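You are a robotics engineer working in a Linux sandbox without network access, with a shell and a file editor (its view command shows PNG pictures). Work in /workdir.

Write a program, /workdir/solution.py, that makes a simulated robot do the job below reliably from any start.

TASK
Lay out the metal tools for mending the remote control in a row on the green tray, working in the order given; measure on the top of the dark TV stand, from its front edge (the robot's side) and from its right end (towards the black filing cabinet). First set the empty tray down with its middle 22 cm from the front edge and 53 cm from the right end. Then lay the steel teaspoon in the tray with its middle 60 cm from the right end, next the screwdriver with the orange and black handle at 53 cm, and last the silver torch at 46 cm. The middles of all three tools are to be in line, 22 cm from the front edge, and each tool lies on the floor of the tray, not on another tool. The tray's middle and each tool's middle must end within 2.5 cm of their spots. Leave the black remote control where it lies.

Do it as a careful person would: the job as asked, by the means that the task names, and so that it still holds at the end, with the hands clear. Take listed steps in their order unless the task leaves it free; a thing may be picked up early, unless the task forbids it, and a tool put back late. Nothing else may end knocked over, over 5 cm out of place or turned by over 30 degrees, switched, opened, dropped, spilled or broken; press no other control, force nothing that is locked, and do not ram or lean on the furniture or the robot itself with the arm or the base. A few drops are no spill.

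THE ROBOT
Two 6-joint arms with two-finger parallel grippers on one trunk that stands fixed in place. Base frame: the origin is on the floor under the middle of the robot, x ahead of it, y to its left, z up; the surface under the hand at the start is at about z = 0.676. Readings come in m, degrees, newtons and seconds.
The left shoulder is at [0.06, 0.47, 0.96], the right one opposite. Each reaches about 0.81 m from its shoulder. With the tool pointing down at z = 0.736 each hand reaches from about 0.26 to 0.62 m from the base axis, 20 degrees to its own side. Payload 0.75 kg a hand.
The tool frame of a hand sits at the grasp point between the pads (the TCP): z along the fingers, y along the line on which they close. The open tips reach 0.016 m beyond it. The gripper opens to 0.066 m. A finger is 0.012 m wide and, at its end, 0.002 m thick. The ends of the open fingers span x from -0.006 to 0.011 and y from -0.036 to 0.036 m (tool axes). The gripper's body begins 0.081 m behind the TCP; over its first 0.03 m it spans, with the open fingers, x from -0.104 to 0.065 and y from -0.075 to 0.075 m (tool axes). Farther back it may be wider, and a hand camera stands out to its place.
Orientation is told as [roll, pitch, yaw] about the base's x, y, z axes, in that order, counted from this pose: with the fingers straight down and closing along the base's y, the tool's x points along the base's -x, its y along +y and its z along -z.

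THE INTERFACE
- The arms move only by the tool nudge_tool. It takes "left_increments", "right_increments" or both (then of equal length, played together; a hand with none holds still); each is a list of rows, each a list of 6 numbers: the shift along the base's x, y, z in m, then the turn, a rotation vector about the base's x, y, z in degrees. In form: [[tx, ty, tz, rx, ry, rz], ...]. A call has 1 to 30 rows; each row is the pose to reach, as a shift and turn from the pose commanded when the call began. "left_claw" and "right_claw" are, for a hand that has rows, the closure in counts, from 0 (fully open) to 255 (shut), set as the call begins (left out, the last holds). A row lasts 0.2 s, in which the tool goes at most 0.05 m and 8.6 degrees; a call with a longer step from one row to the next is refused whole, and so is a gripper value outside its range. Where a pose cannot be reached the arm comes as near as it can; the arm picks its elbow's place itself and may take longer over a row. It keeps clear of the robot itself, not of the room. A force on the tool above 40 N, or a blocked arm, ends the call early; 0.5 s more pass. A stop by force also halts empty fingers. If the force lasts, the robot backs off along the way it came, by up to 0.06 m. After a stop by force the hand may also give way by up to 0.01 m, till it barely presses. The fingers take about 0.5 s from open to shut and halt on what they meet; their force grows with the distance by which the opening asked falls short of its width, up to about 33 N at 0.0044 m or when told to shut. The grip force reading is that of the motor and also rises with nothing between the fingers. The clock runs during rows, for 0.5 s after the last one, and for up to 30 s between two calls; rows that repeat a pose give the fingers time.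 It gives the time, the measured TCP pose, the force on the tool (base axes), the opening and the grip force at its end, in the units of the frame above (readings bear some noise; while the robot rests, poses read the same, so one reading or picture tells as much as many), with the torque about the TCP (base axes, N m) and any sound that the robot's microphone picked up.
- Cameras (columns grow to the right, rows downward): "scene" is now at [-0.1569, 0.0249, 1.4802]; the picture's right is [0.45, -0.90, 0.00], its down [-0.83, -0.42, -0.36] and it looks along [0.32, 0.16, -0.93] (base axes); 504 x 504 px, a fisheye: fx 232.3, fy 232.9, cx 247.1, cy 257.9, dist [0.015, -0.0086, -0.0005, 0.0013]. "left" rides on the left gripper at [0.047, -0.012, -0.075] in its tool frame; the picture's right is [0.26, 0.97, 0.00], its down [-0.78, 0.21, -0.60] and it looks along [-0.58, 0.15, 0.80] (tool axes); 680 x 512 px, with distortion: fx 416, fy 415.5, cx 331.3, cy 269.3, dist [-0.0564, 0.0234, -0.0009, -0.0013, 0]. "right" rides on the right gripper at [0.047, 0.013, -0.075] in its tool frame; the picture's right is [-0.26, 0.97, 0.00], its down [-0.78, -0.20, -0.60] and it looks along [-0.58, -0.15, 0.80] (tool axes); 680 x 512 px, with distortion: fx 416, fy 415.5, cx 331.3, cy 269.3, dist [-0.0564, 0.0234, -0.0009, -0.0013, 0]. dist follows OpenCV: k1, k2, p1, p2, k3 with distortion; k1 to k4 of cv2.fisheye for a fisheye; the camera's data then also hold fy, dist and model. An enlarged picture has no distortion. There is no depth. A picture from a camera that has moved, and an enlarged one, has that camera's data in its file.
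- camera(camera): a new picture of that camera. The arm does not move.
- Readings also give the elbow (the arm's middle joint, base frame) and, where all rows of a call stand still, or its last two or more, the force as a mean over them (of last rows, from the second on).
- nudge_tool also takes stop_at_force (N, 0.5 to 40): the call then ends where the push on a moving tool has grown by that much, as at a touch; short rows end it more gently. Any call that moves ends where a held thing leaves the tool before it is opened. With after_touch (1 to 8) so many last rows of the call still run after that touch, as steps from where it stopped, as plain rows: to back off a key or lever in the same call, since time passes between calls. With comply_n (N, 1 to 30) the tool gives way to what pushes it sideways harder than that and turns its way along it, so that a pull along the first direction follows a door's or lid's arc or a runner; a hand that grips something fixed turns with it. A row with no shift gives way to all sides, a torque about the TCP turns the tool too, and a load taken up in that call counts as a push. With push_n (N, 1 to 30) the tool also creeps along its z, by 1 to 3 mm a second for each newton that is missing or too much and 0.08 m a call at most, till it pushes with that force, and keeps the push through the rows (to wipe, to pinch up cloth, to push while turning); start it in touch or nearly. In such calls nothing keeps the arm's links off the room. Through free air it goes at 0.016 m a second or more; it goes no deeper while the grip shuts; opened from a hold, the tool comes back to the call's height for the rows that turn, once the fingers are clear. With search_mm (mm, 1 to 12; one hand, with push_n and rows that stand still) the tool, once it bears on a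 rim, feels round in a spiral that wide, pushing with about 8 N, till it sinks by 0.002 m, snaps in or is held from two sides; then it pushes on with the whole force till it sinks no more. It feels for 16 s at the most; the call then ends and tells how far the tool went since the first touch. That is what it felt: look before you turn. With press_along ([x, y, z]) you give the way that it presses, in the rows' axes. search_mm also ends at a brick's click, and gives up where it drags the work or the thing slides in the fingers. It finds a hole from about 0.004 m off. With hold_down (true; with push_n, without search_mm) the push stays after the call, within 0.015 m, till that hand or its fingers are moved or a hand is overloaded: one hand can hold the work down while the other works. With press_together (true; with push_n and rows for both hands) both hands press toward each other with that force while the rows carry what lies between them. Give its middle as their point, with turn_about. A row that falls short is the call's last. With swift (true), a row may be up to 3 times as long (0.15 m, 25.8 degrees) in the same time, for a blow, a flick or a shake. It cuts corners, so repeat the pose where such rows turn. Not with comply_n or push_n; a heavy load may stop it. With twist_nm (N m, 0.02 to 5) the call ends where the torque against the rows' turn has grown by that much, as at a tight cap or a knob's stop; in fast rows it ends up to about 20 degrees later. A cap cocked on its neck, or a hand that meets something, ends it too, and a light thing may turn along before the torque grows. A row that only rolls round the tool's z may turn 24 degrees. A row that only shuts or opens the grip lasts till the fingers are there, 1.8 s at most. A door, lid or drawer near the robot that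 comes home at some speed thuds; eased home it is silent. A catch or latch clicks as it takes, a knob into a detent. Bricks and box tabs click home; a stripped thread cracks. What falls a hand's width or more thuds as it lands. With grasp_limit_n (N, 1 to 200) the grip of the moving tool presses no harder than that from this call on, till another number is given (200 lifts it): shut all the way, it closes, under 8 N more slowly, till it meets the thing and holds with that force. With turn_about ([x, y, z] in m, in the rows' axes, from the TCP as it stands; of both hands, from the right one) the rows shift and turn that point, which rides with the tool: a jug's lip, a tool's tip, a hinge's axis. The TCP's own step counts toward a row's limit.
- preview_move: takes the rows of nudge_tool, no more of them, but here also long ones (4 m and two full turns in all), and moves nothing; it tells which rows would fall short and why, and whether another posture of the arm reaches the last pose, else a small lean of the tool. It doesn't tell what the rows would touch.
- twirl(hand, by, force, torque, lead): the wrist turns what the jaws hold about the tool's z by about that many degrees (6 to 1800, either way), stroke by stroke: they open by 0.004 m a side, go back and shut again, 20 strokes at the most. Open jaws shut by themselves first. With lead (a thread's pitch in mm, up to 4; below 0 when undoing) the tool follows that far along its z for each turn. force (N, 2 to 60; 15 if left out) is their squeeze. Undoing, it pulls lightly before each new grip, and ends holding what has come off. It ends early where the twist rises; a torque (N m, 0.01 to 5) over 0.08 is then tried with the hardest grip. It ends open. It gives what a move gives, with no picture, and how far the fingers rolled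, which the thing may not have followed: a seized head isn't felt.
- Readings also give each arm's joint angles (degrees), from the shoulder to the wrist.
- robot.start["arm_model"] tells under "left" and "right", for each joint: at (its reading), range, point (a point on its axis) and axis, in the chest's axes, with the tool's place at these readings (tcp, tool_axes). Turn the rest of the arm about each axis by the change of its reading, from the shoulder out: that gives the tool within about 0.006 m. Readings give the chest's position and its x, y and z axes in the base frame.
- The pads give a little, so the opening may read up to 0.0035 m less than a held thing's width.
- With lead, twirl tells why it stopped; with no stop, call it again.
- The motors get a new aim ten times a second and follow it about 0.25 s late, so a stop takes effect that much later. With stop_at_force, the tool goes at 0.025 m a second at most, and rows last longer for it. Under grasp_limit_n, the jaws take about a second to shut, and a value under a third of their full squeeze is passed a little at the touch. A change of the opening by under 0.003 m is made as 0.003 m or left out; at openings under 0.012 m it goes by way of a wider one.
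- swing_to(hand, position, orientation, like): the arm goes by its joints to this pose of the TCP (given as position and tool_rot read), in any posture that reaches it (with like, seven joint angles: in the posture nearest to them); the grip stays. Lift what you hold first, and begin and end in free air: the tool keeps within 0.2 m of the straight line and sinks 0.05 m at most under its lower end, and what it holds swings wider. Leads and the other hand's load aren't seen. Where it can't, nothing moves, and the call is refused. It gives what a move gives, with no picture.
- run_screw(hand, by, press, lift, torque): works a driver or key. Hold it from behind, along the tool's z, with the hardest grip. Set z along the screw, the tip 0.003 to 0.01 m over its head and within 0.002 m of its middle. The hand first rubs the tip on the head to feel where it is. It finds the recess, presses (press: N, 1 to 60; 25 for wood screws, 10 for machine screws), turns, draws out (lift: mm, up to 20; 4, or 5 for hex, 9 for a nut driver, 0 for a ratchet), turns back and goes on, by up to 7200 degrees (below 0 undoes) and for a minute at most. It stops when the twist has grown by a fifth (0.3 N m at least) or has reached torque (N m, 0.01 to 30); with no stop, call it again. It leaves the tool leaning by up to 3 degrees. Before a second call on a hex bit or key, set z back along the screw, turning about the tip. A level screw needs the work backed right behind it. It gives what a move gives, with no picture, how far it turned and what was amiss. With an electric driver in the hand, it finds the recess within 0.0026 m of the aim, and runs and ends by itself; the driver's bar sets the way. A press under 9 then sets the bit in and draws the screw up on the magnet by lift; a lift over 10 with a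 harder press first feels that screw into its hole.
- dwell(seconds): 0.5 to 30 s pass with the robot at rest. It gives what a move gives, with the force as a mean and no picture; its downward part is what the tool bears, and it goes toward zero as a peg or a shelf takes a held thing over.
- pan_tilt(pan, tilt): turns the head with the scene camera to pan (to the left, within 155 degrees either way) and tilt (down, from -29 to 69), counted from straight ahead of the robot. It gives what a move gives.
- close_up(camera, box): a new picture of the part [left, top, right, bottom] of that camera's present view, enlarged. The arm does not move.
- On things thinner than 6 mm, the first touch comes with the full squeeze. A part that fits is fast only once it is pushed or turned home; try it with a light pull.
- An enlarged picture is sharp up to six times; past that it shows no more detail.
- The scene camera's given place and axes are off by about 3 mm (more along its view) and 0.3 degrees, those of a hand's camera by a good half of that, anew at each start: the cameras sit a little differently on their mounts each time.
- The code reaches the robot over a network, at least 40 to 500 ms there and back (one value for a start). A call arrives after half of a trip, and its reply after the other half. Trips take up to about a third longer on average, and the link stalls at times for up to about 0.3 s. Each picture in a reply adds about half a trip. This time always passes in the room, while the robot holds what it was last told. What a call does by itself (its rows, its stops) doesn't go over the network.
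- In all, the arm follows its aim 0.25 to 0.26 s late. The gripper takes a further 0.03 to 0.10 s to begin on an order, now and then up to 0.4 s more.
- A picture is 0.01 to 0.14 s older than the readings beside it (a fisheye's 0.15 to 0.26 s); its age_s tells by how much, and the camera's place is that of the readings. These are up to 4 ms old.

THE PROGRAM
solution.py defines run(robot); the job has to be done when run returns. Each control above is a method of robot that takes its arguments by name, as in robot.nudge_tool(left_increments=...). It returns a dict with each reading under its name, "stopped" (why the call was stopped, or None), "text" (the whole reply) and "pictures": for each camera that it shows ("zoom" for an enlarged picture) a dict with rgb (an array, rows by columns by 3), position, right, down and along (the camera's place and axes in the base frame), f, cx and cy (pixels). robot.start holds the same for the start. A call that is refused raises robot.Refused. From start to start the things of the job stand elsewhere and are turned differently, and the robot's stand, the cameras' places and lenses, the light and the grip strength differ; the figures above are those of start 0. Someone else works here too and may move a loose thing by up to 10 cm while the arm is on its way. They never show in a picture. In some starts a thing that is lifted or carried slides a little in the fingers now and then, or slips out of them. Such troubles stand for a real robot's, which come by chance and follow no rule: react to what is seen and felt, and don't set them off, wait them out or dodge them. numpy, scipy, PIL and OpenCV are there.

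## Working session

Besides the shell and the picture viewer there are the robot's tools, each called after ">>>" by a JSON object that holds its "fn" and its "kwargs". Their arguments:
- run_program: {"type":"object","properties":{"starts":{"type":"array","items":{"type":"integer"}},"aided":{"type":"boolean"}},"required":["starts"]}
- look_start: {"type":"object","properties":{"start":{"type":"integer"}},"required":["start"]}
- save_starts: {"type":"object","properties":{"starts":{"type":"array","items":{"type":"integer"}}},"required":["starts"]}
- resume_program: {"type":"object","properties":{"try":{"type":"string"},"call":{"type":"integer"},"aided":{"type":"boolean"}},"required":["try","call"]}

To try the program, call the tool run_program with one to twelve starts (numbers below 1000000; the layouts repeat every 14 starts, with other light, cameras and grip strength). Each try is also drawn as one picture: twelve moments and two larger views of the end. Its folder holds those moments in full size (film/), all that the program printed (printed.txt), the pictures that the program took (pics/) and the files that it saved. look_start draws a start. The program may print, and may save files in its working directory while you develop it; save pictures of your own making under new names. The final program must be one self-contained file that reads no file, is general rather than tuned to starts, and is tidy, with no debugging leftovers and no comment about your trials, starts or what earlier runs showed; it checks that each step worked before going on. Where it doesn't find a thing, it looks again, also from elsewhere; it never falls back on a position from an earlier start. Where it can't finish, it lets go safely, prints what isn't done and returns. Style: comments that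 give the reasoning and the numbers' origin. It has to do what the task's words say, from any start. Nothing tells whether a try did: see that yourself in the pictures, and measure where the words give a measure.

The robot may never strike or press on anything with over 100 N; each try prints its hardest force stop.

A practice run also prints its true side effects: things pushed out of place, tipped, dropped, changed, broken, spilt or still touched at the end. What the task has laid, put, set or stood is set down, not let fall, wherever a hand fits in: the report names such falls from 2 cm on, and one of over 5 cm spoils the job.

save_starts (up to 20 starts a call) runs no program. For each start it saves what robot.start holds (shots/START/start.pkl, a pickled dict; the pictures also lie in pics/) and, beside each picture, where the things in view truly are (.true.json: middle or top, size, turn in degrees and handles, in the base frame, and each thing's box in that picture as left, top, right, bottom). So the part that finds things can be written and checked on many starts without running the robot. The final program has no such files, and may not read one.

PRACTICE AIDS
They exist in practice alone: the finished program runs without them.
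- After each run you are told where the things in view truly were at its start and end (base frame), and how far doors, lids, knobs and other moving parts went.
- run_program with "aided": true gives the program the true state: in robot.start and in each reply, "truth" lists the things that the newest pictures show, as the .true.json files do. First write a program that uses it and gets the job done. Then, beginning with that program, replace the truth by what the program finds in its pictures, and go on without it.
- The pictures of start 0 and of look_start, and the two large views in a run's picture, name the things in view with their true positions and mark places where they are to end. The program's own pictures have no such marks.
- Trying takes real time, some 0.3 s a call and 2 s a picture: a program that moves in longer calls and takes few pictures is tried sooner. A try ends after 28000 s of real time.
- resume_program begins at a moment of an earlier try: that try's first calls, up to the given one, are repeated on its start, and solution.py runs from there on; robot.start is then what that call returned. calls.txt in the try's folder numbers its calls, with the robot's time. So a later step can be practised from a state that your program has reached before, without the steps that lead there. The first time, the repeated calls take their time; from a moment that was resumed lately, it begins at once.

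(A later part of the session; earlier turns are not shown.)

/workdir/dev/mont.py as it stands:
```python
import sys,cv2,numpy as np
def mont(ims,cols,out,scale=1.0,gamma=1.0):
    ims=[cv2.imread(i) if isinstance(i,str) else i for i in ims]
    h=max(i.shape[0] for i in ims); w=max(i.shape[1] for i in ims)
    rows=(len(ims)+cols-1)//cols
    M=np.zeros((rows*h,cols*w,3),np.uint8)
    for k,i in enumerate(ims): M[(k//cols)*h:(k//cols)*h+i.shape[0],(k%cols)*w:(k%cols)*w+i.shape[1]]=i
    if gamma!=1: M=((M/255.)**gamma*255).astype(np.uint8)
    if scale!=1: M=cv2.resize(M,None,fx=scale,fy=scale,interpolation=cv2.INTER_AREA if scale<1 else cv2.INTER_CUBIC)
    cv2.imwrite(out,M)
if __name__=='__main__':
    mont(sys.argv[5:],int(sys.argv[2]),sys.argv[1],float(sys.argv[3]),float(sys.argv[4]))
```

>>> {"fn": "run_program", "kwargs": {"starts": [25,1,2,3,5,6,10,11], "aided": true}}

```text
start 25: the program ran to its end; ended at 676 s after 396 calls; force stops 0; side effects: none; picture: runs/018_start25/film.png
truly, at the start (base frame, m): tent peg tray middle [0.392, 0.264, 0.696], turned 0.0 degrees; tv stand top top [0.423, -0.021, 0.676], turned -90.0 degrees; teaspoon middle [0.295, -0.104, 0.683], turned -90.0 degrees; cross screwdriver middle [0.538, -0.201, 0.691], turned 0.0 degrees; torch middle [0.443, -0.323, 0.698], turned 0.0 degrees; remote control middle [0.42, -0.388, 0.685], turned -90.0 degrees
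truly, at the end (base frame, m): tent peg tray middle [0.42, 0.007, 0.696], turned 0.0 degrees; tv stand top top [0.423, -0.021, 0.676], turned -90.0 degrees; teaspoon middle [0.422, 0.081, 0.687], turned -1.0 degrees; cross screwdriver middle [0.419, 0.011, 0.695], turned 1.0 degrees; torch middle [0.421, -0.06, 0.702], turned 180.0 degrees; exercise ball middle [0.42, 0.687, 0.894], turned -90.0 degrees; remote control middle [0.42, -0.388, 0.685], turned -90.0 degrees
right hand: screwdriver to x 0.509, y -0.240
left hand: teaspoon to x 0.571, y 0.359
SABOTAGE
left hand: teaspoon to x 0.571, y 0.359
SABOTAGE
left hand: teaspoon to x 0.571, y 0.359
SABOTAGE
left hand: teaspoon to x 0.570, y 0.299
SABOTAGE
left hand: teaspoon to x 0.570, y 0.299
SABOTAGE
left hand: teaspoon to x 0.571, y 0.359
left hand: tray to x 0.392, y 0.201
left hand: tray to x 0.410, y 0.010
left hand: teaspoon to x 0.412, y 0.080
left hand: teaspoon to x 0.412, y 0.080
right hand: screwdriver to x 0.412, y 0.010
right hand: torch to x 0.412, y -0.060
Done: tray 4 mm off, teaspoon 4 mm off, screwdriver 3 mm off, torch 4 mm off.

start 1: the program ran to its end; ended at 707 s after 319 calls; force stops 0; side effects: spoon on the floor; spoon was dropped, not set down; teaspoon was let fall 7 cm into its place; picture: runs/018_start1/film.png
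truly, at the start (base frame, m): tent peg tray middle [0.438, 0.2, 0.696], turned 0.0 degrees; tv stand top top [0.473, -0.021, 0.676], turned -90.0 degrees; teaspoon middle [0.31, -0.227, 0.683], turned -90.0 degrees; cross screwdriver middle [0.582, -0.271, 0.691], turned 0.0 degrees; torch middle [0.449, -0.358, 0.698], turned 0.0 degrees; remote control middle [0.47, -0.51, 0.685], turned -90.0 degrees
truly, at the end (base frame, m): tent peg tray middle [0.472, -0.001, 0.696], turned 0.0 degrees; tv stand top top [0.473, -0.021, 0.676], turned -90.0 degrees; cross screwdriver middle [0.582, -0.271, 0.691], turned 0.0 degrees; torch middle [0.449, -0.358, 0.698], turned 0.0 degrees; exercise ball middle [0.47, 0.687, 0.894], turned -90.0 degrees; remote control middle [0.47, -0.51, 0.685], turned -90.0 degrees
left hand: tray to x 0.478, y 0.002
right hand: teaspoon to x 0.298, y -0.039
the fingers did not get the teaspoon
right hand: teaspoon to x 0.298, y -0.009
SABOTAGE
left hand: teaspoon to x 0.478, y 0.072
SABOTAGE
right hand: teaspoon to x 0.298, y -0.008
SABOTAGE
right hand: teaspoon to x 0.298, y -0.009
SABOTAGE
the teaspoon is not to be seen
the teaspoon is not to be seen
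the teaspoon is not to be seen
Not done: the teaspoon is not laid on its spot, the screwdriver is not laid on its spot, the torch is not laid on its spot.

start 2: the program ran to its end; ended at 1125 s after 657 calls; force stops 1, the hardest at 43 N; side effects: none; picture: runs/018_start2/film.png
truly, at the start (base frame, m): tent peg tray middle [0.41, 0.28, 0.696], turned 0.0 degrees; tv stand top top [0.423, 0.029, 0.676], turned -90.0 degrees; teaspoon middle [0.296, -0.074, 0.683], turned -90.0 degrees; cross screwdriver middle [0.551, -0.157, 0.691], turned 0.0 degrees; torch middle [0.368, -0.248, 0.698], turned 0.0 degrees; remote control middle [0.42, -0.348, 0.685], turned -90.0 degrees
truly, at the end (base frame, m): tent peg tray middle [0.417, 0.045, 0.696], turned 0.0 degrees; tv stand top top [0.423, 0.029, 0.676], turned -90.0 degrees; teaspoon middle [0.419, 0.121, 0.687], turned 1.0 degrees; cross screwdriver middle [0.419, 0.054, 0.695], turned -2.0 degrees; torch middle [0.427, -0.013, 0.702], turned 180.0 degrees; remote control middle [0.419, -0.349, 0.685], turned -91.0 degrees; exercise ball middle [0.42, 0.737, 0.894], turned -90.0 degrees
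right hand: screwdriver to x 0.540, y -0.350
SABOTAGE
left hand: teaspoon to x 0.577, y 0.400
the teaspoon is not where it was seen
left hand: tray to x 0.419, y 0.050
the left arm stopped: stopped in row 5 (left hand): the held thing left the tool; the commanded pose is now the measured one
left hand: tray to x 0.419, y 0.049
the teaspoon is not to be seen
the teaspoon is not to be seen
right hand: teaspoon to x 0.359, y 0.009
SABOTAGE
right hand: teaspoon to x 0.339, y -0.021
SABOTAGE
right hand: teaspoon to x 0.359, y 0.009
the right arm stopped: stopped in row 1 (right hand): the force on the tool passed its limit at 43 N (the readings are from after the stop); the commanded pose is now the measured one
right hand: teaspoon to x 0.339, y -0.021
the right arm stopped: stopped in row 5 (right hand): the held thing left the tool; the commanded pose is now the measured one
right hand: teaspoon to x 0.359, y 0.009
left hand: teaspoon to x 0.420, y 0.119
SABOTAGE
left hand: teaspoon to x 0.420, y 0.120
the teaspoon does not seem to sit well in the fingers
left hand: teaspoon to x 0.424, y 0.120
the tray is not where it was seen
left hand: tray to x 0.419, y 0.049
left hand: teaspoon to x 0.419, y 0.119
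left hand: teaspoon to x 0.418, y 0.119
right hand: screwdriver to x 0.418, y 0.050
right hand: torch to x 0.418, y -0.020
Done: tray 8 mm off, teaspoon 3 mm off, screwdriver 2 mm off, torch 8 mm off.

start 3: the program ran to its end; ended at 3163 s after 1613 calls; force stops 1, the hardest at 57 N; side effects: spoon on the floor; picture: runs/018_start3/film.png
truly, at the start (base frame, m): tent peg tray middle [0.56, 0.136, 0.696], turned 0.0 degrees; tv stand top top [0.523, -0.021, 0.676], turned -90.0 degrees; teaspoon middle [0.336, -0.27, 0.683], turned -90.0 degrees; cross screwdriver middle [0.524, -0.31, 0.691], turned 0.0 degrees; torch middle [0.531, -0.376, 0.698], turned 0.0 degrees; remote control middle [0.482, -0.44, 0.685], turned -90.0 degrees
truly, at the end (base frame, m): tent peg tray middle [0.519, 0.003, 0.696], turned -1.0 degrees; tv stand top top [0.523, -0.021, 0.676], turned -90.0 degrees; teaspoon middle [0.123, -0.666, 0.008], turned 124.0 degrees; cross screwdriver middle [0.524, -0.31, 0.691], turned 0.0 degrees; torch middle [0.531, -0.376, 0.698], turned 0.0 degrees; remote control middle [0.482, -0.44, 0.685], turned -90.0 degrees; exercise ball middle [0.52, 0.687, 0.894], turned -90.0 degrees
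to x 0.522, y 0.078
the teaspoon is not where it was seen
left hand: teaspoon to x 0.522, y 0.078
the teaspoon is not where it was seen
left hand: teaspoon to x 0.522, y 0.078
the teaspoon is not where it was seen
left hand: teaspoon to x 0.522, y 0.078
the teaspoon is not where it was seen
left hand: teaspoon to x 0.522, y 0.078
the teaspoon is not where it was seen
left hand: teaspoon to x 0.522, y 0.078
the teaspoon is not where it was seen
left hand: teaspoon to x 0.404, y 0.329
the teaspoon is not where it was seen
left hand: teaspoon to x 0.522, y 0.078
the teaspoon is not where it was seen
left hand: teaspoon to x 0.404, y 0.329
the teaspoon is not where it was seen
left hand: teaspoon to x 0.404, y 0.329
the teaspoon is not where it was seen
left hand: teaspoon to x 0.341, y 0.030
the teaspoon is not where it was seen
left hand: teaspoon to x 0.341, y 0.030
the teaspoon lies otherwise than it seemed
left hand: teaspoon to x 0.424, y 0.299
the teaspoon is not where it was seen
left hand: teaspoon to x 0.404, y 0.329
the teaspoon is not where it was seen
left hand: teaspoon to x 0.404, y 0.329
the teaspoon has moved
left hand: teaspoon to x 0.522, y 0.078
the teaspoon is not where it was seen
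left hand: teaspoon to x 0.341, y 0.030
the teaspoon is not where it was seen
left hand: teaspoon to x 0.404, y 0.329
the teaspoon is not where it was seen
left hand: teaspoon to x 0.341, y 0.030
the teaspoon has moved
left hand: teaspoon to x 0.404, y 0.329
the teaspoon is not where it was seen
left hand: teaspoon to x 0.404, y 0.329
the fingers did not get the teaspoon
left hand: teaspoon to x 0.404, y 0.329
the fingers did not get the teaspoon
left hand: teaspoon to x 0.404, y 0.329
the teaspoon is not where it was seen
left hand: teaspoon to x 0.522, y 0.078
the teaspoon is not where it was seen
left hand: teaspoon to x 0.404, y 0.329
the teaspoon is not where it was seen
left hand: teaspoon to x 0.404, y 0.329
the teaspoon is not where it was seen
left hand: teaspoon to x 0.522, y 0.078
the teaspoon lies otherwise than it seemed
left hand: teaspoon to x 0.341, y 0.030
the teaspoon is not where it was seen
left hand: teaspoon to x 0.404, y 0.329
the teaspoon is not where it was seen
left hand: teaspoon to x 0.341, y 0.030
the teaspoon is not where it was seen
left hand: teaspoon to x 0.522, y 0.078
the teaspoon is not where it was seen
Not done: the teaspoon is not laid on its spot, the screwdriver is not laid on its spot, the torch is not laid on its spot.

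start 5: the program ran to its end; ended at 373 s after 214 calls; force stops 0; side effects: none; picture: runs/018_start5/film.png
truly, at the start (base frame, m): tent peg tray middle [0.386, 0.122, 0.696], turned 0.0 degrees; tv stand top top [0.423, -0.021, 0.676], turned -90.0 degrees; teaspoon middle [0.274, -0.218, 0.683], turned -90.0 degrees; cross screwdriver middle [0.424, -0.229, 0.691], turned 0.0 degrees; torch middle [0.392, -0.37, 0.698], turned 0.0 degrees; remote control middle [0.42, -0.495, 0.685], turned -90.0 degrees
truly, at the end (base frame, m): tent peg tray middle [0.413, -0.001, 0.696], turned 0.0 degrees; tv stand top top [0.423, -0.021, 0.676], turned -90.0 degrees; teaspoon middle [0.422, 0.076, 0.688], turned 179.0 degrees; cross screwdriver middle [0.419, 0.01, 0.695], turned -1.0 degrees; torch middle [0.42, -0.067, 0.702], turned 179.0 degrees; exercise ball middle [0.42, 0.687, 0.894], turned -90.0 degrees; remote control middle [0.42, -0.495, 0.685], turned -90.0 degrees
left hand: tray to x 0.426, y 0.013
right hand: teaspoon to x 0.346, y -0.027
SABOTAGE
right hand: teaspoon to x 0.346, y 0.003
SABOTAGE
left hand: teaspoon to x 0.426, y 0.083
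SABOTAGE
left hand: teaspoon to x 0.422, y 0.083
right hand: screwdriver to x 0.422, y 0.013
right hand: torch to x 0.423, y -0.057
Done: tray 9 mm off, teaspoon 0 mm off, screwdriver 5 mm off, torch 3 mm off.

start 6: the program ran to its end; ended at 699 s after 375 calls; force stops 0; side effects: none; picture: runs/018_start6/film.png
truly, at the start (base frame, m): tent peg tray middle [0.486, 0.299, 0.696], turned 0.0 degrees; tv stand top top [0.523, 0.029, 0.676], turned -90.0 degrees; teaspoon middle [0.398, -0.197, 0.683], turned -90.0 degrees; cross screwdriver middle [0.666, -0.148, 0.691], turned 0.0 degrees; torch middle [0.576, -0.242, 0.698], turned 0.0 degrees; remote control middle [0.52, -0.365, 0.685], turned -90.0 degrees
truly, at the end (base frame, m): tent peg tray middle [0.52, 0.053, 0.696], turned -1.0 degrees; tv stand top top [0.523, 0.029, 0.676], turned -90.0 degrees; teaspoon middle [0.531, 0.121, 0.688], turned 0.0 degrees; cross screwdriver middle [0.523, 0.055, 0.695], turned -1.0 degrees; torch middle [0.52, -0.019, 0.702], turned 0.0 degrees
right hand: screwdriver to x 0.366, y -0.338
the screwdriver does not seem to sit well in the fingers
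right hand: screwdriver to x 0.366, y -0.338
left hand: tray to x 0.526, y 0.062
right hand: teaspoon to x 0.346, y -0.008
SABOTAGE
right hand: teaspoon to x 0.346, y -0.008
SABOTAGE
right hand: teaspoon to x 0.346, y -0.038
SABOTAGE
right hand: teaspoon to x 0.346, y -0.008
SABOTAGE
right hand: teaspoon to x 0.346, y -0.008
left hand: teaspoon to x 0.526, y 0.132
right hand: screwdriver to x 0.526, y -0.008
left hand: screwdriver to x 0.526, y 0.062
right hand: torch to x 0.525, y -0.008
Done: tray 1 mm off, teaspoon 6 mm off, screwdriver 1 mm off, torch 1 mm off.

start 10: the program ran to its end; ended at 2924 s after 1572 calls; force stops 0; side effects: spoon on the floor; picture: runs/018_start10/film.png
truly, at the start (base frame, m): tent peg tray middle [0.486, 0.169, 0.696], turned 0.0 degrees; tv stand top top [0.523, 0.079, 0.676], turned -90.0 degrees; teaspoon middle [0.36, -0.238, 0.683], turned -90.0 degrees; cross screwdriver middle [0.595, -0.104, 0.691], turned 0.0 degrees; torch middle [0.504, -0.276, 0.698], turned 0.0 degrees; remote control middle [0.556, -0.34, 0.685], turned -90.0 degrees
truly, at the end (base frame, m): tent peg tray middle [0.523, 0.101, 0.696], turned 0.0 degrees; tv stand top top [0.523, 0.079, 0.676], turned -90.0 degrees; cross screwdriver middle [0.501, -0.148, 0.691], turned 0.0 degrees; torch middle [0.504, -0.276, 0.698], turned 0.0 degrees
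y 0.166
the teaspoon is not where it was seen
left hand: teaspoon to x 0.528, y 0.166
the teaspoon is not where it was seen
left hand: teaspoon to x 0.528, y 0.166
the teaspoon is not where it was seen
left hand: teaspoon to x 0.528, y 0.166
the teaspoon is not where it was seen
left hand: teaspoon to x 0.528, y 0.166
the teaspoon is not where it was seen
left hand: teaspoon to x 0.528, y 0.166
the teaspoon is not where it was seen
left hand: teaspoon to x 0.528, y 0.166
the teaspoon is not where it was seen
left hand: teaspoon to x 0.528, y 0.166
the teaspoon is not where it was seen
left hand: teaspoon to x 0.528, y 0.166
the teaspoon lies otherwise than it seemed
left hand: teaspoon to x 0.528, y 0.166
the teaspoon has moved
left hand: teaspoon to x 0.528, y 0.166
the teaspoon is not where it was seen
left hand: teaspoon to x 0.528, y 0.166
the teaspoon is not where it was seen
left hand: teaspoon to x 0.528, y 0.166
the teaspoon is not where it was seen
left hand: teaspoon to x 0.528, y 0.166
the teaspoon is not where it was seen
left hand: teaspoon to x 0.528, y 0.166
the teaspoon is not where it was seen
left hand: teaspoon to x 0.528, y 0.166
the teaspoon is not where it was seen
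left hand: teaspoon to x 0.528, y 0.166
the teaspoon lies otherwise than it seemed
left hand: teaspoon to x 0.528, y 0.166
the teaspoon has moved
left hand: teaspoon to x 0.528, y 0.166
the teaspoon is not where it was seen
left hand: teaspoon to x 0.528, y 0.166
the teaspoon is not where it was seen
left hand: teaspoon to x 0.528, y 0.166
the teaspoon is not where it was seen
left hand: teaspoon to x 0.528, y 0.166
the teaspoon is not where it was seen
left hand: teaspoon to x 0.528, y 0.166
the teaspoon is not where it was seen
left hand: teaspoon to x 0.528, y 0.166
the teaspoon is not where it was seen
left hand: teaspoon to x 0.528, y 0.166
the teaspoon is not where it was seen
left hand: teaspoon to x 0.528, y 0.166
the teaspoon is not where it was seen
left hand: teaspoon to x 0.528, y 0.166
the teaspoon is not where it was seen
left hand: teaspoon to x 0.528, y 0.166
the teaspoon is not where it was seen
left hand: teaspoon to x 0.528, y 0.166
the teaspoon is not where it was seen
left hand: teaspoon to x 0.528, y 0.166
the teaspoon lies otherwise than it seemed
left hand: teaspoon to x 0.528, y 0.166
the teaspoon lies otherwise than it seemed
Not done: the teaspoon is not laid on its spot, the screwdriver is not laid on its spot, the torch is not laid on its spot.

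start 11: the program ran to its end; ended at 505 s after 252 calls; force stops 0; side effects: none; picture: runs/018_start11/film.png
truly, at the start (base frame, m): tent peg tray middle [0.392, 0.264, 0.696], turned 0.0 degrees; tv stand top top [0.423, -0.021, 0.676], turned -90.0 degrees; teaspoon middle [0.295, -0.104, 0.683], turned -90.0 degrees; cross screwdriver middle [0.538, -0.201, 0.691], turned 0.0 degrees; torch middle [0.443, -0.323, 0.698], turned 0.0 degrees; remote control middle [0.42, -0.388, 0.685], turned -90.0 degrees
truly, at the end (base frame, m): tent peg tray middle [0.425, -0.003, 0.696], turned 0.0 degrees; tv stand top top [0.423, -0.021, 0.676], turned -90.0 degrees; teaspoon middle [0.595, 0.352, 0.684], turned 97.0 degrees; cross screwdriver middle [0.3, -0.311, 0.691], turned -94.0 degrees; torch middle [0.443, -0.323, 0.698], turned 0.0 degrees; exercise ball middle [0.42, 0.687, 0.894], turned -90.0 degrees; remote control middle [0.42, -0.388, 0.685], turned -90.0 degrees
right hand: screwdriver to x 0.525, y -0.251
the screwdriver lies otherwise than it seemed
right hand: screwdriver to x 0.566, y -0.341
the screwdriver lies otherwise than it seemed
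right hand: screwdriver to x 0.306, y -0.312
left hand: teaspoon to x 0.582, y 0.350
the left arm stopped: stopped in row 4 (left hand): the held thing left the tool; the commanded pose is now the measured one
left hand: teaspoon to x 0.582, y 0.350
SABOTAGE
left hand: teaspoon to x 0.582, y 0.350
SABOTAGE
left hand: teaspoon to x 0.582, y 0.350
the way of the left hand leaves its reach
the way of the left hand leaves its reach
the way of the left hand leaves its reach
left hand: teaspoon to x 0.582, y 0.350
left hand: tray to x 0.424, y -0.001
left hand: teaspoon to x 0.426, y 0.069
the fingers did not get the teaspoon
no way is found to bring the teaspoon to its spot
no way is found to bring the teaspoon to its spot
no way is found to bring the teaspoon to its spot
Not done: the teaspoon is not laid on its spot, the screwdriver is not laid on its spot, the torch is not laid on its spot.
```

```bash
cd /workdir && grep -v -E '  cal' runs/018_start11/dev.txt | cut -c1-230 | awk '/SABOTAGE flip/{c++} c>=2' | grep -v '  move' | head -70
```

```text
[127   230] SABOTAGE flip [290. -78.  97.]
[128   231]   grip 16.8 -> 16.6 0.0
[132   240] >> SABOTAGE
[135   240] SURVEY 30 8.7s goal [424  -1] tray [394 266] -180 e[2 2] | scre [ 308 -313] -91 e[ 8 -2] TILT65 z0.691 | torc [ 448 -325] 0 e[ 5 -2] | teas [337 -84] -82 e[ 1 -3] TILT176 z0.684 | remo [ 423 -388] 0 e[3 0]
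[135   240] PLAN l:teas c19 g0-p20 r0,0 ->0.582,0.350,90 3.7s unsettled ['teas']
[135   240] >> left hand: teaspoon to x 0.582, y 0.350
[136   255]   grip 66.0 -> 65.6 0.1
[139   260]   sight [339.3 -81.9] -71.5 pitch 0 was [337.3 -84.4] truth [336. -81. 684.] -73.0 176
[141   262]   sight [339.2 -81.9] -71.2 pitch 0 was [339.3 -81.9] truth [336. -81. 684.] -73.0 176
[142   265]   grip 32.8 -> 32.6 0.0
[144   267]   sight [339.2 -82.1] -70.9 pitch 0 was [339.2 -81.9] truth [336. -81. 684.] -73.0 176
[146   269]   sight [339.4 -82.4] -70.7 pitch 0 was [339.2 -82.1] truth [336. -81. 684.] -73.0 176
[149   274]   grip 0.0 -> 4.5 33.7
[149   274]   blocked [13 46] of 51 0.1s
[151   276]   grip 14.8 -> 14.4 0.1
[151   276] >> the way of the left hand leaves its reach
[151   276] >> the way of the left hand leaves its reach
[154   283] >> the way of the left hand leaves its reach
[157   283] SURVEY 35 8.7s goal [424  -1] tray [394 266] 0 e[2 2] | scre [ 308 -313] -91 e[ 8 -2] TILT65 z0.691 | torc [ 448 -325] 1 e[ 5 -2] | teas [332 -87] -79 e[ 1 -4] TILT176 z0.684 | remo [ 423 -388] 0 e[3 0]
[157   283] PLAN l:teas c19 g1+p-20 r0,0 ->0.582,0.350,90 3.7s unsettled ['teas']
[157   283] >> left hand: teaspoon to x 0.582, y 0.350
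[158   298]   grip 66.0 -> 65.9 0.0
[160   302]   sight [333.2 -80.5] -69.8 pitch 0 was [332.5 -86.7] truth [331. -83. 684.] -71.0 176
[162   304]   sight [330.8 -75.9] -74.1 pitch 0 was [333.2 -80.5] truth [331. -83. 684.] -71.0 176
[163   307]   grip 32.8 -> 33.0 0.2
[165   309]   sight [330.8 -74.8] -73.8 pitch 0 was [330.8 -75.9] truth [331. -83. 684.] -71.0 176
[167   311]   sight [330.6 -73.8] -73.9 pitch 0 was [330.8 -74.8] truth [331. -83. 684.] -71.0 176
[170   316]   grip 0.0 -> 5.1 32.9
[170   316]   blocked [16 45] of 51 0.1s
[172   318]   held 40 agree 0.45 slide [-0.2 -1.8 -1.5] [-0.3 -1.5  0.5] seen [322. -79. 731.] -73.9 truth [321. -85. 746.] -76.0 177
[178   326]   held 41 agree 0.86 slide [-0.2  1.8  2.5] [ 0.5  4.6 -1. ] seen [582. 347. 699.] 89.3 truth [584. 350. 711.] 90.0 179
[185   335]   grip 21.4 -> 21.4 0.0
[192   344] SURVEY 42 6.0s goal [424  -1] tray [394 265] 0 e[2 1] | scre [ 308 -313] -91 e[ 8 -2] TILT65 z0.691 | torc [ 448 -325] 1 e[ 5 -2] | teas [588 351] 104 e[ 3 -1] TILT176 z0.684 | remo [ 423 -388] 0 e[3 0]
[192   344] PLAN l:tray c3 g0-p0 r0,0 ->0.424,-0.001,0 0.1s unsettled []
[192   344] >> left hand: tray to x 0.424, y -0.001
[193   353]   grip 66.0 -> 65.9 0.0
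[195   357]   sight [393.7 265. ] 0.2 pitch 0 was [393.9 265.3] truth [392. 264. 696.] 0.0 0
[197   358]   sight [393.5 265.1] 0.2 pitch 0 was [393.7 265. ] truth [392. 264. 696.] 0.0 0
[198   360]   grip 31.0 -> 31.0 0.1
[202   364]   sight [393.5 265.1] 0.2 pitch 0 was [393.5 265.1] truth [392. 264. 696.] 0.0 0
[204   366]   sight [393.7 265.2] 0.2 pitch 0 was [393.5 265.1] truth [392. 264. 696.] 0.0 0
[206   370]   grip 0.0 -> 2.6 32.7
[215   384]   grip 19.0 -> 18.6 0.1
[222   392] SURVEY 47 7.3s goal [424  -1] tray [429  -3] -180 e[4 0] | scre [ 308 -313] -91 e[ 8 -2] TILT65 z0.691 | torc [ 448 -325] 1 e[ 5 -2] | teas [588 351] 104 e[ 3 -1] TILT176 z0.684 | remo [ 423 -388] 0 e[3 0]
[222   392] PLAN l:teas c11 g1-p10 r10,0 ->0.426,0.069,0 7.6s unsettled []
[222   392] >> left hand: teaspoon to x 0.426, y 0.069
[223   410]   grip 66.0 -> 65.9 0.0
[225   414]   sight [585.4 353.6] 98.5 pitch 0 was [587.7 350.7] truth [585. 352. 684.] 93.0 176
[227   416]   sight [585.3 353.7] 99.0 pitch 0 was [585.4 353.6] truth [585. 352. 684.] 93.0 176
[228   417]   grip 32.8 -> 33.0 0.0
[230   419]   sight [585.1 354. ] 99.5 pitch 0 was [585.3 353.7] truth [585. 352. 684.] 93.0 176
[232   421]   sight [585.1 354.1] 99.9 pitch 0 was [585.1 354. ] truth [585. 352. 684.] 93.0 176
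[234   425]   grip 0.0 -> 0.0 25.5
[236   427]   grip 14.8 -> 15.0 0.1
[240   436] >> the fingers did not get the teaspoon
[243   436] SURVEY 52 9.0s goal [424  -1] tray [429  -3] 0 e[4 0] | scre [ 308 -313] -91 e[ 8 -2] TILT65 z0.691 | torc [ 448 -325] 1 e[ 5 -2] | teas [597 354] 109 e[2 2] TILT176 z0.684 | remo [ 423 -388] 0 e[3 0]
[243   436] PLAN None 13.1s unsettled ['teas']
[243   436] >> no way is found to bring the teaspoon to its spot
[246   436] SURVEY 53 9.0s goal [424  -1] tray [429  -3] 0 e[4 0] | scre [ 308 -313] -91 e[ 8 -2] TILT65 z0.691 | torc [ 448 -325] 1 e[ 5 -2] | teas [597 354] 109 e[2 2] TILT176 z0.684 | remo [ 423 -388] 0 e[3 0]
[246   436] PLAN None 12.6s unsettled ['teas']
[246   436] >> no way is found to bring the teaspoon to its spot
[249   436] SURVEY 54 8.7s goal [424  -2] tray [429  -3] -180 e[4 0] | scre [ 308 -313] -91 e[ 8 -2] TILT65 z0.691 | torc [ 448 -325] 1 e[ 5 -2] | teas [597 354] 109 e[2 2] TILT176 z0.684 | remo [ 423 -388] 0 e[3 0]
[249   436] PLAN None 13.1s unsettled ['teas']
[249   436] >> no way is found to bring the teaspoon to its spot
[252   436] SURVEY 55 8.6s goal [424  -1] tray [429  -3] 0 e[4 0] | scre [ 308 -313] -91 e[ 8 -2] TILT65 z0.691 | torc [ 448 -325] 1 e[ 5 -2] | teas [597 354] 109 e[2 2] TILT176 z0.684 | remo [ 423 -388] 0 e[3 0]
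[252   436] >> Not done: the teaspoon is not laid on its spot, the screwdriver is not laid on its spot, the torch is not laid on its spot.
```

```bash
cd /workdir && for s in 25 1 2 5 6 11; do echo "== $s"; grep -E 'grip 0.0|held|SABOTAGE f|did not get|sight.*close' runs/018_start$s/dev.txt | grep -E ' (1[0-9][0-9]|9[0-9])$|did not|grip 0.0 -> [0-9]\.' | cut -c1-170 | head -24; done
```

```text
== 25
[ 66   104]   grip 0.0 -> 5.1 30.9
[ 88   148]   grip 0.0 -> 4.8 31.1
[111   193]   grip 0.0 -> 1.9 30.9
[113   195]   held 27 agree 0.46 slide [-0.6 -0.3 -0.5] [ 0.   0.9 -0.2] seen [ 273. -101.  736.] -94.4 truth [ 285. -103.  752.] -86.0 93
[137   240]   grip 0.0 -> 4.8 31.3
[160   285]   grip 0.0 -> 4.8 31.1
[184   332]   grip 0.0 -> 4.8 31.0
[217   390]   grip 0.0 -> 2.6 31.1
[246   439]   grip 0.0 -> 2.6 30.8
[277   492]   grip 0.0 -> 4.8 30.8
[311   546]   grip 0.0 -> 4.8 31.0
== 1
[ 26    46]   grip 0.0 -> 2.7 24.8
[ 59   114]   grip 0.0 -> 0.0 19.5
[ 65   126] >> the fingers did not get the teaspoon
[ 82   171]   grip 0.0 -> 4.9 24.8
[105   218]   grip 0.0 -> 4.7 25.2
[127   274]   grip 0.0 -> 4.7 25.5
[149   330]   grip 0.0 -> 4.7 24.6
== 2
[ 95   157]   grip 0.0 -> 2.6 33.0
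[142   234]   grip 0.0 -> 2.6 32.5
[280   482]   grip 0.0 -> 1.8 33.3
[302   532]   grip 0.0 -> 5.0 32.7
[348   633]   grip 0.0 -> 4.6 32.7
[394   715]   grip 0.0 -> 1.8 33.0
[396   717]   held 142 agree 0.41 slide [-2.5  0.2  1. ] [ 0.   1.9 -0.6] seen [209. -48. 736.] -69.7 truth [209. -52. 744.] -73.0 118
[427   765]   grip 0.0 -> 4.8 32.6
[451   810]   grip 0.0 -> 1.8 33.1
[454   812]   held 154 agree 0.4 slide [-1.2 -1.3 -2.3] [-0.3 -1.7  0.4] seen [401.   6. 694.] -104.2 truth [399.  -3. 703.] -95.0 94
[482   861]   grip 0.0 -> 1.8 33.1
[484   863]   held 160 agree 0.47 slide [-1.8 -0.9 -1.5] [-0.1 -0.1  0.1] seen [412. -18. 699.] -74.1 truth [413. -11. 715.] -66.0 92
[489   872]   held 161 agree 0.5 slide [-0.6 -0.9 -1.1] [-0.1 -0.5  0.2] seen [408. -13. 738.] -73.9 truth [409.  -5. 756.] -65.0 91
[517   918]   grip 0.0 -> 2.6 32.9
[543   961]   grip 0.0 -> 1.8 32.7
[573  1003]   grip 0.0 -> 4.6 32.7
== 5
[ 26    40]   grip 0.0 -> 2.8 24.5
[ 60   103]   grip 0.0 -> 5.1 24.1
[ 83   150]   grip 0.0 -> 4.8 24.1
[ 85   152]   held 20 agree 0.74 slide [-0.2 -0.4 -1.2] [ 0.   3.  -0.4] seen [ 256. -218.  737.] -108.9 truth [ 253. -224.  745.] -108.0 177
[108   197]   grip 0.0 -> 4.6 24.1
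[130   249]   grip 0.0 -> 4.8 24.1
[132   251]   held 31 agree 0.55 slide [ 4.9 -0.  -1.6] [0.  1.5 0.1] seen [319. -24. 696.] 85.1 truth [313. -40. 705.] 84.0 175
[135   255]   held 32 agree 0.63 slide [ 3.2  0.8 -1.9] [0.1 2.3 0.3] seen [417.  83. 694.] 179.8 truth [418.  76. 703.] 179.0 175
== 6
[100   181]   grip 0.0 -> 2.6 23.3
[130   242]   grip 0.0 -> 5.2 22.9
[153   294]   grip 0.0 -> 4.8 22.7
[178   347]   grip 0.0 -> 4.8 22.9
[200   397]   grip 0.0 -> 5.2 23.3
[223   447]   grip 0.0 -> 4.4 23.2
[225   449]   held 48 agree 0.59 slide [-2.9 -0.3 -0.3] [-0.1  3.1 -0.2] seen [ 460. -170.  738.] -129.3 truth [ 456. -173.  747.] -126.0 166
[230   454]   held 49 agree 0.52 slide [ 2.8 -0.7 -2.4] [-0.1  1.9 -0.3] seen [346. -11. 693.] -90.7 truth [341.  -6. 706.] -88.0 165
[257   504]   grip 0.0 -> 5.2 23.2
[259   506]   held 55 agree 0.88 slide [-1.2  1.7  1.1] [ 0.4  3.6 -1.1] seen [346.  10. 736.] -88.2 truth [340.  -5. 744.] -86.0 176
[264   512]   held 56 agree 0.89 slide [-1.8  1.8  1. ] [ 0.4  3.5 -1.1] seen [524. 132. 701.] -1.3 truth [528. 122. 709.] 0.0 176
== 11
[ 79   136]   grip 0.0 -> 4.8 33.1
[101   179]   grip 0.0 -> 4.5 32.6
[125   226]   grip 0.0 -> 4.5 32.9
[149   274]   grip 0.0 -> 4.5 33.7
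[170   316]   grip 0.0 -> 5.1 32.9
[172   318]   held 40 agree 0.45 slide [-0.2 -1.8 -1.5] [-0.3 -1.5  0.5] seen [322. -79. 731.] -73.9 truth [321. -85. 746.] -76.0 177
[178   326]   held 41 agree 0.86 slide [-0.2  1.8  2.5] [ 0.5  4.6 -1. ] seen [582. 347. 699.] 89.3 truth [584. 350. 711.] 90.0 179
[206   370]   grip 0.0 -> 2.6 32.7
[234   425]   grip 0.0 -> 0.0 25.5
[240   436] >> the fingers did not get the teaspoon
```

```bash
cd /workdir && grep -v -E '  cal|  move' runs/018_start2/dev.txt | cut -c1-250 | sed -n '12,200p' | grep -v -E 'grip [0-9.]+ -> [0-9.]+ 0\.[0-9]$' | head -75
```

```text
[ 29    45]   held 8 agree 0.58 slide [-0.3  0.2 -1.8] [-0.1  1.4  0.7] seen [ 552. -156.  737.] 0.6 truth [ 552. -155.  754.] 1.0 3
[ 30    48] SABOTAGE screwdriver [ 519. -292.   87.]
[ 34    55] >> SABOTAGE
[ 37    55] SURVEY 9 8.0s goal [419  49] tray [410 275] 0 e[ 0 -5] | scre [ 556 -256] 53 e[ 2 -3] TILT6 z0.695 | torc [ 368 -251] 1 e[ 0 -3] | teas [296 -78] -90 e[ 0 -4] | remo [ 415 -348] -5 e[-4  1]
[ 37    55] PLAN l:teas c10 g0+p-20 r0,0 ->0.577,0.400,90 4.1s unsettled ['scre']
[ 37    55] >> left hand: teaspoon to x 0.577, y 0.400
[ 44    78]   sight [294.8 -77.5] -89.6 pitch 0 was [295.7 -77.5] truth [296. -74. 683.] -90.0 0
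[ 46    80]   sight [294.4 -77.5] -89.5 pitch 0 was [294.8 -77.5] truth [296. -74. 683.] -90.0 0
[ 55    94] >> the teaspoon is not where it was seen
[ 58    94] SURVEY 15 7.4s goal [419  49] tray [409 275] -180 e[-1 -5] | scre [ 556 -256] 53 e[ 2 -3] TILT6 z0.695 | torc [ 368 -251] 1 e[ 0 -3] | remo [ 415 -348] -5 e[-4  1]
[ 64   105] SURVEY 16 1.8s goal [419  48] tray [409 275] -180 e[-1 -5] | scre [ 556 -256] 53 e[ 2 -3] TILT6 z0.695 | torc [ 368 -251] 1 e[ 0 -3] | remo [ 415 -348] -5 e[-4  1]
[ 70   110] SURVEY 17 1.8s goal [419  50] tray [409 275] -180 e[-1 -5] | scre [ 556 -256] 53 e[ 2 -3] TILT6 z0.695 | torc [ 368 -251] 1 e[ 0 -3] | remo [ 415 -348] -5 e[-4  1]
[ 73   117] SURVEY 19 1.7s goal [419  50] tray [409 275] -180 e[-1 -5] | scre [ 556 -256] 53 e[ 2 -3] TILT6 z0.695 | torc [ 368 -251] 1 e[ 0 -3] | remo [ 415 -348] -5 e[-4  1]
[ 75   122] SURVEY 21 1.8s goal [419  50] tray [409 275] -180 e[-1 -5] | scre [ 556 -256] 53 e[ 2 -3] TILT6 z0.695 | torc [ 368 -251] 1 e[ 0 -3] | remo [ 415 -348] -5 e[-4  1]
[ 77   126] SURVEY 23 1.8s goal [419  50] tray [409 275] -180 e[-1 -5] | scre [ 556 -256] 53 e[ 2 -3] TILT6 z0.695 | torc [ 368 -251] 1 e[ 0 -3] | remo [ 415 -348] -5 e[-4  1]
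[ 79   130] SURVEY 25 1.8s goal [419  50] tray [409 275] -180 e[-1 -5] | scre [ 556 -256] 53 e[ 2 -3] TILT6 z0.695 | torc [ 368 -251] 1 e[ 0 -3] | remo [ 415 -348] -5 e[-4  1]
[ 81   134] SURVEY 27 1.7s goal [419  50] tray [409 275] -180 e[-1 -5] | scre [ 556 -256] 53 e[ 2 -3] TILT6 z0.695 | torc [ 368 -251] 1 e[ 0 -3] | remo [ 415 -348] -5 e[-4  1] | teas [ 225 -118] -90 e[-1 -3] TILT18 z0.683
[ 83   141] PLAN l:tray c1 g4+p10 r0,0 ->0.419,0.050,-180 0.1s unsettled ['scre']
[ 83   141] >> left hand: tray to x 0.419, y 0.050
[ 86   147]   sight [408.8 275.8] -179.9 pitch 0 was [409.4 275.4] truth [410. 280. 696.] 0.0 0
[ 88   148]   sight [408.7 275.8] -179.9 pitch 0 was [408.8 275.8] truth [410. 280. 696.] 0.0 0
[ 91   152]   sight [408.4 275.8] -179.9 pitch 0 was [408.7 275.8] truth [410. 280. 696.] 0.0 0
[ 93   154]   sight [408.2 275.8] -179.9 pitch 0 was [408.4 275.8] truth [410. 280. 696.] 0.0 0
[ 95   157]   grip 0.0 -> 2.6 33.0
[ 96   160] STOP stopped in row 5 (left hand): the held thing left the tool; the comman [[0.2835, 0.28, 0.737], [0.259, -0.4399, 1.0478]]
[102   170] >> the left arm stopped: stopped in row 5 (left hand): the held thing left the tool; the commanded pose is now the measured one
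[105   170] SURVEY 32 8.4s goal [419  50] tray [404 278] 1 e[ 0 -4] | scre [ 556 -256] 53 e[ 2 -3] TILT6 z0.695 | torc [ 368 -251] 1 e[ 0 -3] | remo [ 415 -348] -5 e[-4  1]
[111   182] SURVEY 33 1.7s goal [419  48] tray [404 278] 1 e[ 0 -4] | scre [ 556 -256] 53 e[ 2 -3] TILT6 z0.695 | torc [ 368 -251] 1 e[ 0 -3] | remo [ 415 -348] -5 e[-4  1]
[117   186] SURVEY 34 1.9s goal [419  49] tray [404 278] 1 e[ 0 -4] | scre [ 556 -256] 53 e[ 2 -3] TILT6 z0.695 | torc [ 368 -251] 1 e[ 0 -3] | remo [ 415 -348] -5 e[-4  1]
[120   194] SURVEY 36 1.8s goal [419  49] tray [404 278] 1 e[ 0 -4] | scre [ 556 -256] 53 e[ 2 -3] TILT6 z0.695 | torc [ 368 -251] 1 e[ 0 -3] | remo [ 415 -348] -5 e[-4  1]
[122   199] SURVEY 38 1.8s goal [419  49] tray [404 278] 1 e[ 0 -4] | scre [ 556 -256] 53 e[ 2 -3] TILT6 z0.695 | torc [ 368 -251] 1 e[ 0 -3] | remo [ 415 -348] -5 e[-4  1]
[124   203] SURVEY 40 1.7s goal [419  49] tray [404 278] 1 e[ 0 -4] | scre [ 556 -256] 53 e[ 2 -3] TILT6 z0.695 | torc [ 368 -251] 1 e[ 0 -3] | remo [ 415 -348] -5 e[-4  1]
[126   206] SURVEY 42 1.7s goal [419  49] tray [404 278] 1 e[ 0 -4] | scre [ 556 -256] 53 e[ 2 -3] TILT6 z0.695 | torc [ 368 -251] 1 e[ 0 -3] | remo [ 415 -348] -5 e[-4  1]
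[128   210] SURVEY 44 1.6s goal [419  49] tray [404 278] 1 e[ 0 -4] | scre [ 556 -256] 53 e[ 2 -3] TILT6 z0.695 | torc [ 368 -251] 1 e[ 0 -3] | remo [ 415 -348] -5 e[-4  1] | teas [ 225 -118] -90 e[-1 -3] TILT18 z0.683
[130   217] PLAN l:tray c1 g0-p10 r0,0 ->0.419,0.049,0 0.1s unsettled ['tray', 'scre']
[130   217] >> left hand: tray to x 0.419, y 0.049
[133   223]   sight [403.  278.1] 0.7 pitch 0 was [403.8 277.8] truth [404. 282. 696.] 1.0 0
[135   224]   sight [402.6 278.2] 0.7 pitch 0 was [403.  278.1] truth [404. 282. 696.] 1.0 0
[138   228]   sight [402.3 278.3] 0.7 pitch 0 was [402.6 278.2] truth [404. 282. 696.] 1.0 0
[140   230]   sight [402.3 278.3] 0.7 pitch 0 was [402.3 278.3] truth [404. 282. 696.] 1.0 0
[142   234]   grip 0.0 -> 2.6 32.5
[160   259] SURVEY 49 8.3s goal [419  49] tray [422  48] 1 e[ 1 -3] | scre [ 556 -256] 53 e[ 2 -3] TILT6 z0.695 | torc [ 368 -251] 1 e[ 0 -3] | remo [ 415 -348] -5 e[-4  1]
[166   270] SURVEY 50 1.7s goal [419  48] tray [422  48] 1 e[ 1 -3] | scre [ 556 -256] 53 e[ 2 -3] TILT6 z0.695 | torc [ 368 -251] 1 e[ 0 -3] | remo [ 415 -348] -5 e[-4  1]
[172   275] SURVEY 51 1.9s goal [419  49] tray [422  48] 1 e[ 1 -3] | scre [ 556 -256] 53 e[ 2 -3] TILT6 z0.695 | torc [ 368 -251] 1 e[ 0 -3] | remo [ 415 -348] -5 e[-4  1]
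[175   282] SURVEY 53 1.8s goal [419  49] tray [422  48] 1 e[ 1 -3] | scre [ 556 -256] 53 e[ 2 -3] TILT6 z0.695 | torc [ 368 -251] 1 e[ 0 -3] | remo [ 415 -348] -5 e[-4  1]
[177   287] SURVEY 55 1.6s goal [419  49] tray [422  48] 1 e[ 1 -3] | scre [ 556 -256] 53 e[ 2 -3] TILT6 z0.695 | torc [ 368 -251] 1 e[ 0 -3] | remo [ 415 -348] -5 e[-4  1]
[179   291] SURVEY 57 1.7s goal [419  49] tray [422  48] 1 e[ 1 -3] | scre [ 556 -256] 53 e[ 2 -3] TILT6 z0.695 | torc [ 368 -251] 1 e[ 0 -3] | remo [ 415 -348] -5 e[-4  1]
[181   295] SURVEY 59 1.7s goal [419  49] tray [422  48] 1 e[ 1 -3] | scre [ 556 -256] 53 e[ 2 -3] TILT6 z0.695 | torc [ 368 -251] 1 e[ 0 -3] | remo [ 415 -348] -5 e[-4  1]
[183   298] SURVEY 61 1.9s goal [419  49] tray [422  48] 1 e[ 1 -3] | scre [ 556 -256] 53 e[ 2 -3] TILT6 z0.695 | torc [ 368 -251] 1 e[ 0 -3] | remo [ 415 -348] -5 e[-4  1]
[188   309] SURVEY 63 1.9s goal [419  49] tray [422  48] 1 e[ 1 -3] | scre [ 556 -256] 53 e[ 2 -3] TILT6 z0.695 | torc [ 368 -251] 1 e[ 0 -3] | remo [ 415 -348] -5 e[-4  1]
[190   315] SURVEY 65 1.9s goal [419  49] tray [422  48] 1 e[ 1 -3] | scre [ 556 -256] 53 e[ 2 -3] TILT6 z0.695 | torc [ 368 -251] 1 e[ 0 -3] | remo [ 415 -348] -5 e[-4  1]
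[192   319] SURVEY 67 1.9s goal [419  49] tray [422  48] 1 e[ 1 -3] | scre [ 556 -256] 53 e[ 2 -3] TILT6 z0.695 | torc [ 368 -251] 1 e[ 0 -3] | remo [ 415 -348] -5 e[-4  1]
[194   323] SURVEY 69 1.9s goal [419  49] tray [422  48] 1 e[ 1 -3] | scre [ 556 -256] 53 e[ 2 -3] TILT6 z0.695 | torc [ 368 -251] 1 e[ 0 -3] | remo [ 415 -348] -5 e[-4  1]
[196   327] SURVEY 71 1.9s goal [419  49] tray [422  48] 1 e[ 1 -3] | scre [ 556 -256] 53 e[ 2 -3] TILT6 z0.695 | torc [ 368 -251] 1 e[ 0 -3] | remo [ 415 -348] -5 e[-4  1]
[198   334] >> the teaspoon is not to be seen
[201   334] SURVEY 72 9.0s goal [419  49] tray [422  48] 1 e[ 1 -3] | scre [ 556 -256] 53 e[ 2 -3] TILT6 z0.695 | torc [ 368 -251] 1 e[ 0 -3] | remo [ 415 -348] -5 e[-4  1]
[207   346] SURVEY 73 1.9s goal [420  48] tray [422  48] 1 e[ 1 -3] | scre [ 556 -256] 53 e[ 2 -3] TILT6 z0.695 | torc [ 368 -251] 1 e[ 0 -3] | remo [ 415 -348] -5 e[-4  1]
[213   351] SURVEY 74 1.9s goal [419  50] tray [422  48] 1 e[ 1 -3] | scre [ 556 -256] 53 e[ 2 -3] TILT6 z0.695 | torc [ 368 -251] 1 e[ 0 -3] | remo [ 415 -348] -5 e[-4  1]
[216   358] SURVEY 76 1.8s goal [419  50] tray [422  48] 1 e[ 1 -3] | scre [ 556 -256] 53 e[ 2 -3] TILT6 z0.695 | torc [ 368 -251] 1 e[ 0 -3] | remo [ 415 -348] -5 e[-4  1]
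[218   363] SURVEY 78 1.9s goal [419  50] tray [422  48] 1 e[ 1 -3] | scre [ 556 -256] 53 e[ 2 -3] TILT6 z0.695 | torc [ 368 -251] 1 e[ 0 -3] | remo [ 415 -348] -5 e[-4  1]
[220   367] SURVEY 80 1.9s goal [419  50] tray [422  48] 1 e[ 1 -3] | scre [ 556 -256] 53 e[ 2 -3] TILT6 z0.695 | torc [ 368 -251] 1 e[ 0 -3] | remo [ 415 -348] -5 e[-4  1]
[222   371] SURVEY 82 1.9s goal [419  50] tray [422  48] 1 e[ 1 -3] | scre [ 556 -256] 53 e[ 2 -3] TILT6 z0.695 | torc [ 368 -251] 1 e[ 0 -3] | remo [ 415 -348] -5 e[-4  1]
[224   375] SURVEY 84 1.8s goal [419  50] tray [422  48] 1 e[ 1 -3] | scre [ 556 -256] 53 e[ 2 -3] TILT6 z0.695 | torc [ 368 -251] 1 e[ 0 -3] | remo [ 415 -348] -5 e[-4  1]
[229   386] SURVEY 86 1.9s goal [419  50] tray [422  48] 1 e[ 1 -3] | scre [ 556 -256] 53 e[ 2 -3] TILT6 z0.695 | torc [ 368 -251] 1 e[ 0 -3] | remo [ 415 -348] -5 e[-4  1]
[231   391] SURVEY 88 1.9s goal [419  50] tray [422  48] 1 e[ 1 -3] | scre [ 556 -256] 53 e[ 2 -3] TILT6 z0.695 | torc [ 368 -251] 1 e[ 0 -3] | remo [ 415 -348] -5 e[-4  1]
[233   395] SURVEY 90 1.8s goal [419  50] tray [422  48] 1 e[ 1 -3] | scre [ 556 -256] 53 e[ 2 -3] TILT6 z0.695 | torc [ 368 -251] 1 e[ 0 -3] | remo [ 415 -348] -5 e[-4  1]
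[235   399] SURVEY 92 1.9s goal [419  50] tray [422  48] 1 e[ 1 -3] | scre [ 556 -256] 53 e[ 2 -3] TILT6 z0.695 | torc [ 368 -251] 1 e[ 0 -3] | remo [ 415 -348] -5 e[-4  1]
[237   403] SURVEY 94 1.9s goal [419  50] tray [422  48] 1 e[ 1 -3] | scre [ 556 -256] 53 e[ 2 -3] TILT6 z0.695 | torc [ 368 -251] 1 e[ 0 -3] | remo [ 415 -348] -5 e[-4  1]
[239   410] >> the teaspoon is not to be seen
[242   410] SURVEY 95 8.4s goal [419  49] tray [422  48] -179 e[ 1 -3] | scre [ 556 -256] 53 e[ 2 -3] TILT6 z0.695 | torc [ 368 -251] 1 e[ 0 -3] | remo [ 415 -348] -5 e[-4  1]
[248   421] SURVEY 96 1.8s goal [420  48] tray [422  48] -179 e[ 1 -3] | scre [ 556 -256] 53 e[ 2 -3] TILT6 z0.695 | torc [ 368 -251] 1 e[ 0 -3] | remo [ 415 -348] -5 e[-4  1]
[254   426] SURVEY 97 1.9s goal [419  49] tray [422  48] -179 e[ 1 -3] | scre [ 556 -256] 53 e[ 2 -3] TILT6 z0.695 | torc [ 368 -251] 1 e[ 0 -3] | remo [ 415 -348] -5 e[-4  1]
[257   433] SURVEY 99 1.9s goal [419  49] tray [422  48] -179 e[ 1 -3] | scre [ 556 -256] 53 e[ 2 -3] TILT6 z0.695 | torc [ 368 -251] 1 e[ 0 -3] | remo [ 415 -348] -5 e[-4  1]
[259   439] SURVEY 101 1.9s goal [419  49] tray [422  48] -179 e[ 1 -3] | scre [ 556 -256] 53 e[ 2 -3] TILT6 z0.695 | torc [ 368 -251] 1 e[ 0 -3] | remo [ 415 -348] -5 e[-4  1]
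[261   443] SURVEY 103 1.8s goal [419  49] tray [422  48] -179 e[ 1 -3] | scre [ 556 -256] 53 e[ 2 -3] TILT6 z0.695 | torc [ 368 -251] 1 e[ 0 -3] | remo [ 415 -348] -5 e[-4  1]
```

```bash
cd /workdir && R=runs/018_start2; python3 dev/mont.py tmp/m.jpg 3 0.7 1.0 $R/v053_survey.jpg $R/v055_survey.jpg $R/v057_survey.jpg $R/v059_survey.jpg $R/v061_survey.jpg $R/v063_survey.jpg $R/v065_survey.jpg $R/v067_survey.jpg $R/v069_survey.jpg $R/v071_survey.jpg $R/v027_survey.jpg $R/v014_left.jpg
```

```text
(no output)
```

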